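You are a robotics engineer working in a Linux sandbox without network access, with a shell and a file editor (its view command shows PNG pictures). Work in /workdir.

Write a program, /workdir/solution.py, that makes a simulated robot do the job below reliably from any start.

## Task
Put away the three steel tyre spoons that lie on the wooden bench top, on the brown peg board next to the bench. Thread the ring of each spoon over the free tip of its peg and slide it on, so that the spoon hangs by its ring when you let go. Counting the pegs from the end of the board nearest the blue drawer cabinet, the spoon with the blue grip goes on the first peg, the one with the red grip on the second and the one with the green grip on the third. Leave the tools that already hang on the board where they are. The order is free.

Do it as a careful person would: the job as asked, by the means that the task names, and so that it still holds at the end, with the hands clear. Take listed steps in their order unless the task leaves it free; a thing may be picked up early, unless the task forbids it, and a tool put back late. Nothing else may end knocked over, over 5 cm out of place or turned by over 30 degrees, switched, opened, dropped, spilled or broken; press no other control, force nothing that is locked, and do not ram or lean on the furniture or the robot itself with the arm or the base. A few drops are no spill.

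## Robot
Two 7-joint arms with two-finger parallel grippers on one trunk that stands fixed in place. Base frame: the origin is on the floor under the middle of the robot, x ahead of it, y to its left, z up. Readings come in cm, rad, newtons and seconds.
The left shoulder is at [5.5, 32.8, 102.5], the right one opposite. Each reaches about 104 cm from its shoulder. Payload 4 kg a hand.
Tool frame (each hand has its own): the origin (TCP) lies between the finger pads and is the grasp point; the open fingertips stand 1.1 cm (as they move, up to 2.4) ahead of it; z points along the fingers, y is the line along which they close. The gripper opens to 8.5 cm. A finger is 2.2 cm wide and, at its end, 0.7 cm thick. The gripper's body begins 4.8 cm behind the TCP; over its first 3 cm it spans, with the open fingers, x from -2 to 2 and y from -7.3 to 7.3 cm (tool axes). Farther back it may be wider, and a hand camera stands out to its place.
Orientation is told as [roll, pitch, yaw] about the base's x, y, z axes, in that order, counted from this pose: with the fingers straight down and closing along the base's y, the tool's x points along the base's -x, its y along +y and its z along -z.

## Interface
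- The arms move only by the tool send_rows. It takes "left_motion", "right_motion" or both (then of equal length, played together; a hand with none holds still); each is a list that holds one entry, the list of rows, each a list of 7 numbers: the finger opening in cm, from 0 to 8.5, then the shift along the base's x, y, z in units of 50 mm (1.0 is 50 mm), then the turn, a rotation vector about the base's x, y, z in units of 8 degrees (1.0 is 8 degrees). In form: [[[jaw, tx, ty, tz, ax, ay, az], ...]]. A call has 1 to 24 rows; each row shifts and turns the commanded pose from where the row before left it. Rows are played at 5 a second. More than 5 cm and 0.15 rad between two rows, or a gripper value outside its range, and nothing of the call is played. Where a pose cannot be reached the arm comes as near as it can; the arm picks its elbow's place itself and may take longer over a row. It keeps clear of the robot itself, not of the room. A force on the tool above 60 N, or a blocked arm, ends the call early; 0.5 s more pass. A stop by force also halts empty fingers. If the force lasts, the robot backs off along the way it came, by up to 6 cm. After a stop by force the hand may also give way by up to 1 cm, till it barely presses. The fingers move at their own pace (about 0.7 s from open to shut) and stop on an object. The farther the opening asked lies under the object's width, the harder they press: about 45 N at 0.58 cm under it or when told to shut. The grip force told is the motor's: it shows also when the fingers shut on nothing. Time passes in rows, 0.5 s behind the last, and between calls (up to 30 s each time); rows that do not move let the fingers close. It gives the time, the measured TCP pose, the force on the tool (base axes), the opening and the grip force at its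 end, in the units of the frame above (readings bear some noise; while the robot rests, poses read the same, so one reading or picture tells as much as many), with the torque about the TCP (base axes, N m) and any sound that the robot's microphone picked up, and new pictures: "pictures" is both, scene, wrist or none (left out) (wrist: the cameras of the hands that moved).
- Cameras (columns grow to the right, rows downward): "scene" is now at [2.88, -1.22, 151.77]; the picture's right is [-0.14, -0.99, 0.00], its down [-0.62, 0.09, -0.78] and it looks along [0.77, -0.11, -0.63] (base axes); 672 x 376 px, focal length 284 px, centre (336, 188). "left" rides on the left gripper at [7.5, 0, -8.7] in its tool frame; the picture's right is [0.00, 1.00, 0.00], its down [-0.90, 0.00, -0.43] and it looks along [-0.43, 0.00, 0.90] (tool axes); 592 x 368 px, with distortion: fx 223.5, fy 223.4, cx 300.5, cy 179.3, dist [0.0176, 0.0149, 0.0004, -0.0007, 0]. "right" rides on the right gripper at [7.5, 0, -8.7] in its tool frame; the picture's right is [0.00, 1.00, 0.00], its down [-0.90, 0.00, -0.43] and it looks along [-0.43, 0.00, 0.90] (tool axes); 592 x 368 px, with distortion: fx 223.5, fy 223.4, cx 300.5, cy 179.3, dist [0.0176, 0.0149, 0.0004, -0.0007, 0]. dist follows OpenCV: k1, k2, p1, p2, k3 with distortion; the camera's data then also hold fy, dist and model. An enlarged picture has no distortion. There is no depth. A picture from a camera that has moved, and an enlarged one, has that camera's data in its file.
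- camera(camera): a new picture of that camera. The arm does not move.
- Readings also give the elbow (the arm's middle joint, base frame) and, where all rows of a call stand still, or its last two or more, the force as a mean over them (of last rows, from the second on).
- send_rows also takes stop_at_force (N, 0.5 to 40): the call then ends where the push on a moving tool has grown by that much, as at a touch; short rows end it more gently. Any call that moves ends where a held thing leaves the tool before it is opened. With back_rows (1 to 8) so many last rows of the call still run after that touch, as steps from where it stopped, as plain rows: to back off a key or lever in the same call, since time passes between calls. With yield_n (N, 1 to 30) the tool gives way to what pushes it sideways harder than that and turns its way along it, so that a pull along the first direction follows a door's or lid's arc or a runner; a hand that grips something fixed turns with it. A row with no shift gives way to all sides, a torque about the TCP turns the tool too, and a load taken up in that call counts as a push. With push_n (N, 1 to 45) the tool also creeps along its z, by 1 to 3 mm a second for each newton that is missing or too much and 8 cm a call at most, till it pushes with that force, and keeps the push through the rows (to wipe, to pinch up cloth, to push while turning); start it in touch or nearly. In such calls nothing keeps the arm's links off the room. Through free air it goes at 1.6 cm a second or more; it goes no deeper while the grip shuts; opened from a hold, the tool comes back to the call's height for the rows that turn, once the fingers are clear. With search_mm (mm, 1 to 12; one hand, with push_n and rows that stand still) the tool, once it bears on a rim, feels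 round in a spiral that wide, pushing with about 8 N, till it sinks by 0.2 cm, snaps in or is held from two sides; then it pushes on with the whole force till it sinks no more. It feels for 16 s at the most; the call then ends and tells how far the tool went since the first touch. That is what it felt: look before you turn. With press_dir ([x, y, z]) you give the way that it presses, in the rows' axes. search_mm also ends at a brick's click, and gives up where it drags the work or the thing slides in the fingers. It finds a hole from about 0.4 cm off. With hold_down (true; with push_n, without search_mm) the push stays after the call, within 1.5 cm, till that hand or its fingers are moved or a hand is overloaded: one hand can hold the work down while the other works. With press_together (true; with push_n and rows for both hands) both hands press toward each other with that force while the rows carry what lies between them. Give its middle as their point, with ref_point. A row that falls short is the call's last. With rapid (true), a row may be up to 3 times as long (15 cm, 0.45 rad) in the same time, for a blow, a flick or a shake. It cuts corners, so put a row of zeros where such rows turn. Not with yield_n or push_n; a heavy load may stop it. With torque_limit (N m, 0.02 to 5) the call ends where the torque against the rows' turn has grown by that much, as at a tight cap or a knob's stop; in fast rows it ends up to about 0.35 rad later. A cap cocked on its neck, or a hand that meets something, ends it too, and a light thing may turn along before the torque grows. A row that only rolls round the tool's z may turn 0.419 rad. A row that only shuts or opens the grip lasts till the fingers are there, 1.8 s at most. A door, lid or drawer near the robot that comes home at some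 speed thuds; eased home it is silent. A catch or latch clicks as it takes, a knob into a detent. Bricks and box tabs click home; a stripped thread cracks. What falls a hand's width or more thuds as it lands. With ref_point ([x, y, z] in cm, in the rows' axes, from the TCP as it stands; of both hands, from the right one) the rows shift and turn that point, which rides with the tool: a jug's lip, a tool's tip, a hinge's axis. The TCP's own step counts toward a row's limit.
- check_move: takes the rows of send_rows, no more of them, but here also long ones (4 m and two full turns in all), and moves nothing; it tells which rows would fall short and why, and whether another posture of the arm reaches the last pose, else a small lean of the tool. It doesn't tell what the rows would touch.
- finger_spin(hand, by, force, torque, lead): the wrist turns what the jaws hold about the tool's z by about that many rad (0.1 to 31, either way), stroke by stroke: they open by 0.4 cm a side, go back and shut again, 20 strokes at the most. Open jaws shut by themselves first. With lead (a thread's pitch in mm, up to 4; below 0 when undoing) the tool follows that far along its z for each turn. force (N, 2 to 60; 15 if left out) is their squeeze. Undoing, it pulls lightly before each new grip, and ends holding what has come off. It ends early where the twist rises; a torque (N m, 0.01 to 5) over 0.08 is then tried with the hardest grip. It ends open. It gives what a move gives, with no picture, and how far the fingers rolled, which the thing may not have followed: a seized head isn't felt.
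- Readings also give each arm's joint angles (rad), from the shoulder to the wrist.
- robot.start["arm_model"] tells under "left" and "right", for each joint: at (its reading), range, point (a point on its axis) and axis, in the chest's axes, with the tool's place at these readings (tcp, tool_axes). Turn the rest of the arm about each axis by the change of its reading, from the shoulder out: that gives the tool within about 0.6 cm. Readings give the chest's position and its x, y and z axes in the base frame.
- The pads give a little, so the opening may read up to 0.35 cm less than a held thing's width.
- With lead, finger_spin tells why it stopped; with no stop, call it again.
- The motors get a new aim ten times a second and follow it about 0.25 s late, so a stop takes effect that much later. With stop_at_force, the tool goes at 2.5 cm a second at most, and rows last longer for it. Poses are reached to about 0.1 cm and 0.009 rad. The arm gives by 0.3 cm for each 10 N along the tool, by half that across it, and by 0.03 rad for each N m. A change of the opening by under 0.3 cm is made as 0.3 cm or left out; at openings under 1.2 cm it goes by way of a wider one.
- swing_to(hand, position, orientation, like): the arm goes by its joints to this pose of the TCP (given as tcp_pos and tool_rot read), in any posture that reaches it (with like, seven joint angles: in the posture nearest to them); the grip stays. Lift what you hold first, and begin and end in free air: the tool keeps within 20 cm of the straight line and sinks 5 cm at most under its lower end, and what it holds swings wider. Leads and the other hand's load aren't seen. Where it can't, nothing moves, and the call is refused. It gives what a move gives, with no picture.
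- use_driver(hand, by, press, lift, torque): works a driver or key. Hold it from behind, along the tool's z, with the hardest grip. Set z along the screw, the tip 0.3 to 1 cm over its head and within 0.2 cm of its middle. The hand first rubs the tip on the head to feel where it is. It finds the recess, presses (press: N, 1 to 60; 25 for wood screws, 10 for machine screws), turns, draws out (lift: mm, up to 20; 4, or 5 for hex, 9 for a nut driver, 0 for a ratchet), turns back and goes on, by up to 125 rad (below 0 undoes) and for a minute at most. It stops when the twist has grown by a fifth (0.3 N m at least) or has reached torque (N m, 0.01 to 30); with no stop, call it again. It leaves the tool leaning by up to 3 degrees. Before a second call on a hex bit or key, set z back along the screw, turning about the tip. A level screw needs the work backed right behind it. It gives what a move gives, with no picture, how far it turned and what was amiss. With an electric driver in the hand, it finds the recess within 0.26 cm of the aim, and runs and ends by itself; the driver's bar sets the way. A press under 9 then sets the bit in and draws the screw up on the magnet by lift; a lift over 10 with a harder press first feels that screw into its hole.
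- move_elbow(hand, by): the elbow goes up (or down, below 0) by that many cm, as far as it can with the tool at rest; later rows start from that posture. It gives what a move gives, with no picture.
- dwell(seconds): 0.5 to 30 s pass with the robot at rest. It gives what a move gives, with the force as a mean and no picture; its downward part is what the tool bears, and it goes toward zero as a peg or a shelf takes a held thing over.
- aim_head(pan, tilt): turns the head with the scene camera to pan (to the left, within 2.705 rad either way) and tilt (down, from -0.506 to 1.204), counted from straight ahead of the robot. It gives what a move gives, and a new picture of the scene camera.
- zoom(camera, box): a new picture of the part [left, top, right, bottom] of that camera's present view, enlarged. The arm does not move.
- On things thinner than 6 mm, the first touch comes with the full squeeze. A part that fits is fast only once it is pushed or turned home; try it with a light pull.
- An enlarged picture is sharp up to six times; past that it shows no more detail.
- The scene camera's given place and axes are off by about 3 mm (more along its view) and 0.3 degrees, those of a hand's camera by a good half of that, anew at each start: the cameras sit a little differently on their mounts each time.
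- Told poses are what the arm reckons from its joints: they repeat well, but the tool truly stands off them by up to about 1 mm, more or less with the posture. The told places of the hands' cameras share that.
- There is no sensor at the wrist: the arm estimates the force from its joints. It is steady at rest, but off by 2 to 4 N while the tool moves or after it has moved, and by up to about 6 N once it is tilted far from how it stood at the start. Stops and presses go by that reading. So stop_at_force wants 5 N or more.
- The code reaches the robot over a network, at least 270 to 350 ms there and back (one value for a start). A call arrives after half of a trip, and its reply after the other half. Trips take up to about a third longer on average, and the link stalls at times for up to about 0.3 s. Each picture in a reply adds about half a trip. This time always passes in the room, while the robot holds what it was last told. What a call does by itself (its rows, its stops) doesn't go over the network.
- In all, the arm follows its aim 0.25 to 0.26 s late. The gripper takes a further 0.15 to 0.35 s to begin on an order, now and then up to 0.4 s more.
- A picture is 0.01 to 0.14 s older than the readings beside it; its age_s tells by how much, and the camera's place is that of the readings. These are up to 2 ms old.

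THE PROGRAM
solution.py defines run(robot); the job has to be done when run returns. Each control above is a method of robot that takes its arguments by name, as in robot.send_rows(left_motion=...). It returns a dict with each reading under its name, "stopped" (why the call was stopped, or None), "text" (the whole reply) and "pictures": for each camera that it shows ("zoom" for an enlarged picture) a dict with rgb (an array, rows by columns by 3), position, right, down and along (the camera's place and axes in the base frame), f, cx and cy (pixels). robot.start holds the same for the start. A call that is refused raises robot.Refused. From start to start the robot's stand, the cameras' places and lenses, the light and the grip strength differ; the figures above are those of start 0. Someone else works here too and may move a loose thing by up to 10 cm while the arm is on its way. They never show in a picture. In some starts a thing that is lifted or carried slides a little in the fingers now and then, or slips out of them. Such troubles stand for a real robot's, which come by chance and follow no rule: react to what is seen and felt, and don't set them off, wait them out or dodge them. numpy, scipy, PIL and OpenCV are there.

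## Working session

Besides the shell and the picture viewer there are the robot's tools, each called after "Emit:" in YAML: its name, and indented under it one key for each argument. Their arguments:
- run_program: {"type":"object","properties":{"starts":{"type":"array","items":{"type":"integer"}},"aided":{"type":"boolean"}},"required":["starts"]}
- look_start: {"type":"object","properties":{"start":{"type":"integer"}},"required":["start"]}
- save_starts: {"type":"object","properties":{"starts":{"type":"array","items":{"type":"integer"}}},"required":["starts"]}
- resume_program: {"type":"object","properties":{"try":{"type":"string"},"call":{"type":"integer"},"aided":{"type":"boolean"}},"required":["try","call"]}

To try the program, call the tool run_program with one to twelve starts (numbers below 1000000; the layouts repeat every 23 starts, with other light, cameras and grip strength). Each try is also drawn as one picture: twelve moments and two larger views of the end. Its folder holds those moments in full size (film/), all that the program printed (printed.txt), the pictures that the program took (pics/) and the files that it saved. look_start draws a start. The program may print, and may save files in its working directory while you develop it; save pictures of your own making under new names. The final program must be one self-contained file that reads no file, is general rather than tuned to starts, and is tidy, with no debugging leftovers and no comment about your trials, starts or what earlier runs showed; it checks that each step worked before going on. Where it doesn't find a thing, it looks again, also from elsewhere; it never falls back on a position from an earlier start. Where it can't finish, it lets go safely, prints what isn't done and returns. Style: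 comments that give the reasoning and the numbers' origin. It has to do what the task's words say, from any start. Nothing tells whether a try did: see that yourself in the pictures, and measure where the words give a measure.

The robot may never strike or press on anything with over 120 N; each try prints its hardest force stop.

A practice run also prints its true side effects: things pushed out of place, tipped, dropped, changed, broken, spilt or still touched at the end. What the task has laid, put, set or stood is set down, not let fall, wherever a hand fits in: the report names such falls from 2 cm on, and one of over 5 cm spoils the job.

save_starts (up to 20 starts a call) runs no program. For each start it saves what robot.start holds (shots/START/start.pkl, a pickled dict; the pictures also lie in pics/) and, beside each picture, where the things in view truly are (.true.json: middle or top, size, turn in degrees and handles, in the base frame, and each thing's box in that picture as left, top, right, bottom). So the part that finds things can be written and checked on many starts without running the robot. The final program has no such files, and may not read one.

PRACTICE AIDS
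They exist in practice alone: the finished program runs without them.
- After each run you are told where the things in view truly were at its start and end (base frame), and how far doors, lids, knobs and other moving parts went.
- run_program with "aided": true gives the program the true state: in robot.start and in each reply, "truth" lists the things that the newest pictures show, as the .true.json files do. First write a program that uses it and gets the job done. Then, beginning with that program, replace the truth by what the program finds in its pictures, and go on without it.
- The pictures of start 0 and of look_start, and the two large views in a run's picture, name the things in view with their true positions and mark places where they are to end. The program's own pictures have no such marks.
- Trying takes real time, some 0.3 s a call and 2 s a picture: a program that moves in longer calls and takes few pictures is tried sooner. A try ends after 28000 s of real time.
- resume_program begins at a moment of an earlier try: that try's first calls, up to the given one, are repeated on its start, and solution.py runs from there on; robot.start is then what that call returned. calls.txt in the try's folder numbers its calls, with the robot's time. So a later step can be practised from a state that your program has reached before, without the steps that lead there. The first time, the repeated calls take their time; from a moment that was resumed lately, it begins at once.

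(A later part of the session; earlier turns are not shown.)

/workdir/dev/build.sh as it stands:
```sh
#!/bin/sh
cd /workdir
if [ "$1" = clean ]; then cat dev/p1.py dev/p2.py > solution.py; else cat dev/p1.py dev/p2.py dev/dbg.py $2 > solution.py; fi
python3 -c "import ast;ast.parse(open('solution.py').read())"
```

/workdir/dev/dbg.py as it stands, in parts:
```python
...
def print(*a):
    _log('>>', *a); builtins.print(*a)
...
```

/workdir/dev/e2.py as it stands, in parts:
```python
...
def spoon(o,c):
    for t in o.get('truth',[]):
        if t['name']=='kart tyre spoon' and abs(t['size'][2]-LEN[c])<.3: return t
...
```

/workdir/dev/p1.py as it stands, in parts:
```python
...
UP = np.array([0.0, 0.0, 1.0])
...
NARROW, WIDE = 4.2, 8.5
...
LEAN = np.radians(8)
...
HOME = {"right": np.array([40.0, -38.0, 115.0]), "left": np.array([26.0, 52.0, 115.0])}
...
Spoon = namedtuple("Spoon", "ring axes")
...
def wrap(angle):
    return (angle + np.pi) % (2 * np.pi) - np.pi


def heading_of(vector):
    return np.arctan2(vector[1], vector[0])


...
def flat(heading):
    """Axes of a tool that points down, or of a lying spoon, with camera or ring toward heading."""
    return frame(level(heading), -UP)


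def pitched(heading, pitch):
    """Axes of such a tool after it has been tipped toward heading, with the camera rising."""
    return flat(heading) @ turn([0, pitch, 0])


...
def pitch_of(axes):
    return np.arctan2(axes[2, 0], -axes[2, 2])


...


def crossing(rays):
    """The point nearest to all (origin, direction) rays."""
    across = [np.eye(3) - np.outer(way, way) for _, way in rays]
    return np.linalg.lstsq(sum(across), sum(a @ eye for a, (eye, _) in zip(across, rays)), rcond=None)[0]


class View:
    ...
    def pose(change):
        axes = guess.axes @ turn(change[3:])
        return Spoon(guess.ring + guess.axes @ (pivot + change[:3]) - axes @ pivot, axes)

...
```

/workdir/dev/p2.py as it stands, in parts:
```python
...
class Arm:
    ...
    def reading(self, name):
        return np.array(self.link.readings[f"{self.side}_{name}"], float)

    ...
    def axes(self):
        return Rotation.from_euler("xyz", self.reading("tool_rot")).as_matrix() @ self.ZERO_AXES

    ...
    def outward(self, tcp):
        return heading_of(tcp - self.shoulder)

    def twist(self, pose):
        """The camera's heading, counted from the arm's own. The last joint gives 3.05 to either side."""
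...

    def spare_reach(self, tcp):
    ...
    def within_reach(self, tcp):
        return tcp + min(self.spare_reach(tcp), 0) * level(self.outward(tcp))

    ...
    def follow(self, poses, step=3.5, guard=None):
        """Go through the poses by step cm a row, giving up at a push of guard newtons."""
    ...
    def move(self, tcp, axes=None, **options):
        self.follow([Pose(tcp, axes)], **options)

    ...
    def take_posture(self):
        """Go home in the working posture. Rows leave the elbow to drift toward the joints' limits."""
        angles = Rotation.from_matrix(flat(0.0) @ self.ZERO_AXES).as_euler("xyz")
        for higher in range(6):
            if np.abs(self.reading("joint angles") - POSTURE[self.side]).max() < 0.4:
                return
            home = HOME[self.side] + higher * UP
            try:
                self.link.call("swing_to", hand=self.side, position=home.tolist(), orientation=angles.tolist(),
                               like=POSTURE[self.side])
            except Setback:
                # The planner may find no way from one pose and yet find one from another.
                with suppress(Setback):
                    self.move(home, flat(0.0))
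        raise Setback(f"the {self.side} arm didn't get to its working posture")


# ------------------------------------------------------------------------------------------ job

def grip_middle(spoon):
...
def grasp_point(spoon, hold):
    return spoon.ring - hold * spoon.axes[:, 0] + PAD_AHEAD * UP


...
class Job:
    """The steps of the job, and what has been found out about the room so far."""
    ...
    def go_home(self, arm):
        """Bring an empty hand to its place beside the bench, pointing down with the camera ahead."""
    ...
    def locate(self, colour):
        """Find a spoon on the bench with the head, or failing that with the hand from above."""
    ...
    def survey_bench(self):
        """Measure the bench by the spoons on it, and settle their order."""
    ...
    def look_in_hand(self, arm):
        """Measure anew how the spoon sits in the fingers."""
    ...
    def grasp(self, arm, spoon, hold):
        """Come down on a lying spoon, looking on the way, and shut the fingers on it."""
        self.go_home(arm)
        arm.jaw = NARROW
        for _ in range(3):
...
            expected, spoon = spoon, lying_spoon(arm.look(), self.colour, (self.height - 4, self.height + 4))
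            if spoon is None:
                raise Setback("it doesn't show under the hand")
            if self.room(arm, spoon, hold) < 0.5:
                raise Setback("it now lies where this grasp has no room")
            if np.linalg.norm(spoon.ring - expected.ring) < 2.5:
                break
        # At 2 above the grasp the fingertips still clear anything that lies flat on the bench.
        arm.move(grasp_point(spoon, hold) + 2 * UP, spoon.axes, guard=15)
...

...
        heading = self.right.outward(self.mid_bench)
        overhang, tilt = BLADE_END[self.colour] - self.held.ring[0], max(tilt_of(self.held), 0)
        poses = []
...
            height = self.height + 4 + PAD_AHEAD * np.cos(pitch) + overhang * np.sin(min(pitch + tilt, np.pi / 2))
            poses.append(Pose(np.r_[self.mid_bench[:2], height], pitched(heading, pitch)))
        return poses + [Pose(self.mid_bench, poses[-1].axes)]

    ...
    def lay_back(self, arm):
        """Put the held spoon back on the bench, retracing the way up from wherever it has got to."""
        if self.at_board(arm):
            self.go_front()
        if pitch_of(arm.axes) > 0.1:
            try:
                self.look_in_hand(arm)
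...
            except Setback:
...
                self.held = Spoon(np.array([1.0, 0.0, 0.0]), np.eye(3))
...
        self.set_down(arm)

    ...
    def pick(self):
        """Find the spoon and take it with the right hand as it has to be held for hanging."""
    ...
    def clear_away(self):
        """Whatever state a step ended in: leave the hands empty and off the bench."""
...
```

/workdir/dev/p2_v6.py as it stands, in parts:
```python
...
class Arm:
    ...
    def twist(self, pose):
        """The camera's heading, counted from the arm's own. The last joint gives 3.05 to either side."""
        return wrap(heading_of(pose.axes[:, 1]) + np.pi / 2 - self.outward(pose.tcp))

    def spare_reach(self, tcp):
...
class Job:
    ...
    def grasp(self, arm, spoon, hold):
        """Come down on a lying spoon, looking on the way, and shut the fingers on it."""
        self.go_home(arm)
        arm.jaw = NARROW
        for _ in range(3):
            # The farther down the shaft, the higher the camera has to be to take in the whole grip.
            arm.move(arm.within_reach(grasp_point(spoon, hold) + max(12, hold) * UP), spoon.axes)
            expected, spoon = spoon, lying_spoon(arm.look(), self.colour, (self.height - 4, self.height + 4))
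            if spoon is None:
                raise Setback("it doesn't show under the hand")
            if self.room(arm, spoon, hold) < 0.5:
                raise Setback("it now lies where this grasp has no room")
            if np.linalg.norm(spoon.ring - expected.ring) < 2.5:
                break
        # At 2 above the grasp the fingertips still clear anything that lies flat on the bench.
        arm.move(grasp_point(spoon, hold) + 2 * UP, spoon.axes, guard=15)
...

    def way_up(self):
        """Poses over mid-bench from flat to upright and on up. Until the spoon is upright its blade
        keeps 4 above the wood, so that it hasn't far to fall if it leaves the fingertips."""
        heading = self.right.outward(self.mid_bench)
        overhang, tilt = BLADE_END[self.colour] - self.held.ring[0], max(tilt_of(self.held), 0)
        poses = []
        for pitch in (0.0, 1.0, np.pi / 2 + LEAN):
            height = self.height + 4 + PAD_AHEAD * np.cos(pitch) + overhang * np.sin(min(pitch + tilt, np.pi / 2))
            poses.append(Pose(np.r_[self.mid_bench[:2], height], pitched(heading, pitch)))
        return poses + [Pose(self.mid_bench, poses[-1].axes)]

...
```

View /tmp/a.png

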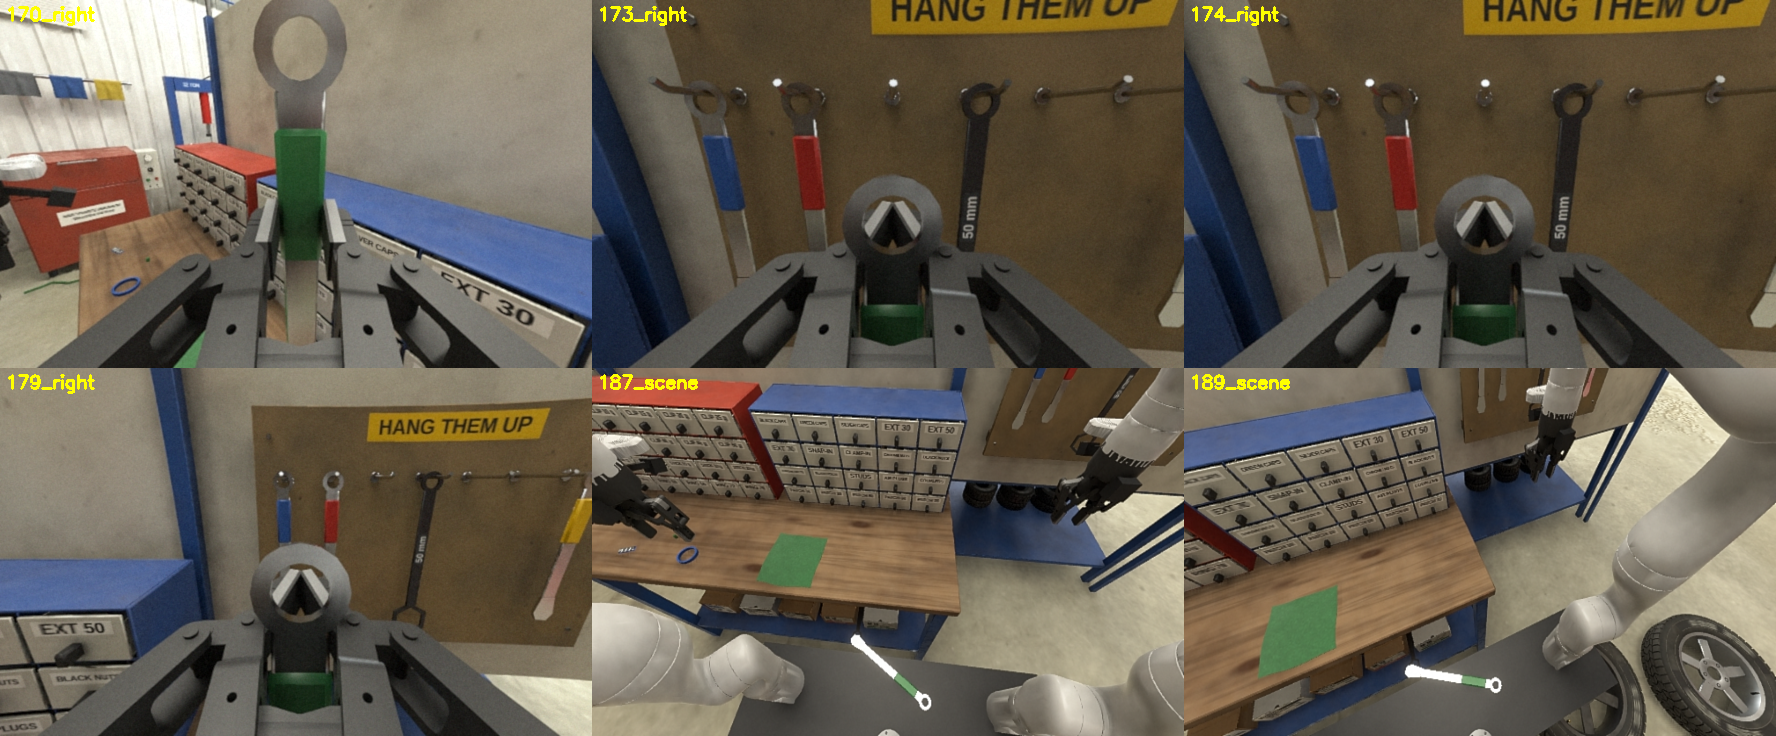

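```bash
cd /workdir && cp dev/p2.py dev/p2_v6.py && python3 - <<'EOF'
s=open('dev/p2.py').read()
def rep(a,b):
    global s
    assert s.count(a)==1,(s.count(a),a)
    s=s.replace(a,b)

rep('''            with suppress(Setback):
                arm.move(HOME[arm.side], flat(0.0))
        arm.take_posture()
''','''            with suppress(Setback):
                # A tipped hand first tips back where it is; to do so on the way would spin the wrist round.
                if pitch_of(arm.axes) > 0.1:
                    arm.move(arm.within_reach(arm.tcp), flat(camera_heading(arm.axes)))
                arm.move(HOME[arm.side], flat(0.0))
        arm.take_posture()
''')
rep('''        return wrap(heading_of(pose.axes[:, 1]) + np.pi / 2 - self.outward(pose.tcp))
''','''        return wrap(camera_heading(pose.axes) - self.outward(pose.tcp))
''')
rep('''            # The farther down the shaft, the higher the camera has to be to take in the whole grip.
            arm.move(arm.within_reach(grasp_point(spoon, hold) + max(12, hold) * UP), spoon.axes)
''','''            # From 12 up the camera takes in a ring that lies up to 10 ahead. For each centimetre more,
            # down the shaft or where the arm falls short, the hand has to tip forward by 0.04.
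            hover = arm.within_reach(grasp_point(spoon, hold) + 12 * UP)
            beyond = max((spoon.ring - hover) @ spoon.axes[:, 0] - 10, 0)
            arm.move(hover, pitched(camera_heading(spoon.axes), 0.04 * beyond))
''')
rep('''    def way_up(self):
        """Poses over mid-bench from flat to upright and on up. Until the spoon is upright its blade
        keeps 4 above the wood, so that it hasn't far to fall if it leaves the fingertips."""
''','''    def way_up(self, top=np.pi / 2 + LEAN):
        """Poses over mid-bench from flat to the top pitch and on up. Until the spoon is upright its
        blade keeps 4 above the wood, so that it hasn't far to fall if it leaves the fingertips."""
''')
rep('''        for pitch in (0.0, 1.0, np.pi / 2 + LEAN):
''','''        for pitch in (0.0, 1.0, top):
''')
rep('''                self.look_in_hand(arm)
            except Setback:
                # Behind the pads it is hidden, and hangs by its ring with nearly its whole length.
                self.held = Spoon(np.array([1.0, 0.0, 0.0]), np.eye(3))
            arm.follow([pose for pose in self.way_up()[::-1] if pitch_of(pose.axes) < pitch_of(arm.axes) + 0.1])
''','''                self.look_in_hand(arm)
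                way = self.way_up()
            except Setback:
                # Behind the pads it is hidden, and hangs by its ring with nearly its whole length. Should
                # it drop through, a blade that trails by 15 degrees topples it away from the bench's edge.
                self.held = Spoon(np.array([1.0, 0.0, 0.0]), np.eye(3))
                way = self.way_up(top=np.radians(75))
            arm.follow([pose for pose in way[::-1] if pitch_of(pose.axes) < pitch_of(arm.axes) + 0.1])
''')
open('dev/p2.py','w').write(s)

s=open('dev/p1.py').read()
rep('''def crossing(rays):''','''def camera_heading(axes):
    """The heading of such axes, taken from the closing line, which stays level at any pitch."""
    return heading_of(axes[:, 1]) + np.pi / 2


def crossing(rays):''')
open('dev/p1.py','w').write(s)
EOF
cat > dev/x5.py <<'EOF'

def run(robot):
    job = Job(robot); arm = job.right; arm.jaw = NARROW
    job.height = 86.5; job.mid_bench = np.array([45.2, 9.46, 132.0])
    job.go_home(arm)
    print(arm.tcp, arm.reading('joint angles'))
EOF
dev/build.sh dbg dev/x5.py; sed -n 100,118p runs/021_start5126/calls.txt
```

```text
100 205.6 s send_rows
101 208.2 s send_rows
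102 212.4 s send_rows
103 214.4 s send_rows
104 220.6 s send_rows
105 232.1 s swing_to
106 233.4 s aim_head
107 233.9 s zoom
108 238.6 s send_rows
109 238.9 s camera
110 243.7 s send_rows
111 245.0 s aim_head
112 245.6 s zoom
113 250.2 s send_rows
114 250.6 s camera
115 255.2 s send_rows
116 256.5 s aim_head
117 257.0 s zoom
118 261.8 s send_rows
```

Emit:
resume_program:
  try: "021_start9058"
  call: 108

```text
start 9058: the program ran to its end; ended at 242 s after 2 calls; force stops 0; side effects: none; picture: runs/024_start9058/film.png
truly, at the start (base frame, cm): kart tyre spoon middle [33.0, 1.9, 86.5], turned 0.0 degrees; third peg top [80.9, -54.1, 138.3], turned -90.0 degrees; kart tyre spoon middle [40.9, 22.0, 86.5], turned 90.0 degrees; second peg top [80.9, -45.5, 138.3], turned -90.0 degrees; kart tyre spoon middle [48.6, -3.0, 86.5], turned 90.0 degrees; first peg top [80.9, -36.9, 138.3], turned -90.0 degrees; shop rag middle [40.8, 40.2, 86.1], its own corners [[50.7, 29.8, 86.1], [51.3, 49.5, 86.1], [31.4, 50.2, 86.1], [30.8, 30.5, 86.1]], 100% lying open; green valve cap drawer middle [75.3, 31.5, 114.5], slid to 0.0 (shut 0.0, open 14.0); snap-in stem drawer middle [75.3, 31.5, 106.0], slid to 0.0 (shut 0.0, open 14.0); black valve cap drawer middle [75.3, 45.0, 114.5], slid to 0.0 (shut 0.0, open 14.0); seventy millimetre extension drawer middle [75.3, 45.0, 106.0], slid to -0.0 (shut 0.0, open 14.0); black bolt drawer middle [75.3, 31.5, 97.5], slid to 0.0 (shut 0.0, open 14.0); silver valve cap drawer middle [75.3, 18.0, 114.5], slid to 0.0 (shut 0.0, open 14.0); clamp-in stem drawer middle [75.3, 18.0, 106.0], slid to 0.0 (shut 0.0, open 14.0); chrome bolt drawer middle [75.3, 45.0, 97.5], slid to 0.0 (shut 0.0, open 14.0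); wheel stud middle [74.9, 17.1, 98.1], turned -83.0 degrees
truly, at the end (base frame, cm): kart tyre spoon middle [54.2, 18.3, 86.5], turned 134.0 degrees; kart tyre spoon middle [81.1, -45.5, 127.1], turned 90.0 degrees; kart tyre spoon middle [81.3, -36.9, 125.9], turned 90.0 degrees; shop rag middle [40.8, 40.2, 86.1], its own corners [[50.7, 29.8, 86.1], [51.3, 49.5, 86.1], [31.4, 50.2, 86.1], [30.8, 30.5, 86.1]], 100% lying open; hub ring middle [38.0, 79.7, 86.5], turned -90.0 degrees
truly, parts that move: green valve cap drawer slides from 0 (shut) to 140 (open) mm: 0 at the start, 0 to 0 on the way, 0 at the end; snap-in stem drawer slides from 0 (shut) to 140 (open) mm: 0 at the start, 0 to 0 on the way, 0 at the end; black valve cap drawer slides from 0 (shut) to 140 (open) mm: 0 at the start, 0 to 0 on the way, 0 at the end; seventy millimetre extension drawer slides from 0 (shut) to 140 (open) mm: -0 at the start, -0 to -0 on the way, -0 at the end; black bolt drawer slides from 0 (shut) to 140 (open) mm: 0 at the start, 0 to 0 on the way, 0 at the end; silver valve cap drawer slides from 0 (shut) to 140 (open) mm: 0 at the start, 0 to 0 on the way, 0 at the end; clamp-in stem drawer slides from 0 (shut) to 140 (open) mm: 0 at the start, 0 to 0 on the way, 0 at the end; chrome bolt drawer slides from 0 (shut) to 140 (open) mm: 0 at the start, 0 to 0 on the way, 0 at the end
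[ 39.99 -38.   114.97] [ 0.09  0.07  0.26  1.46 -0.01  1.62  0.17]
```

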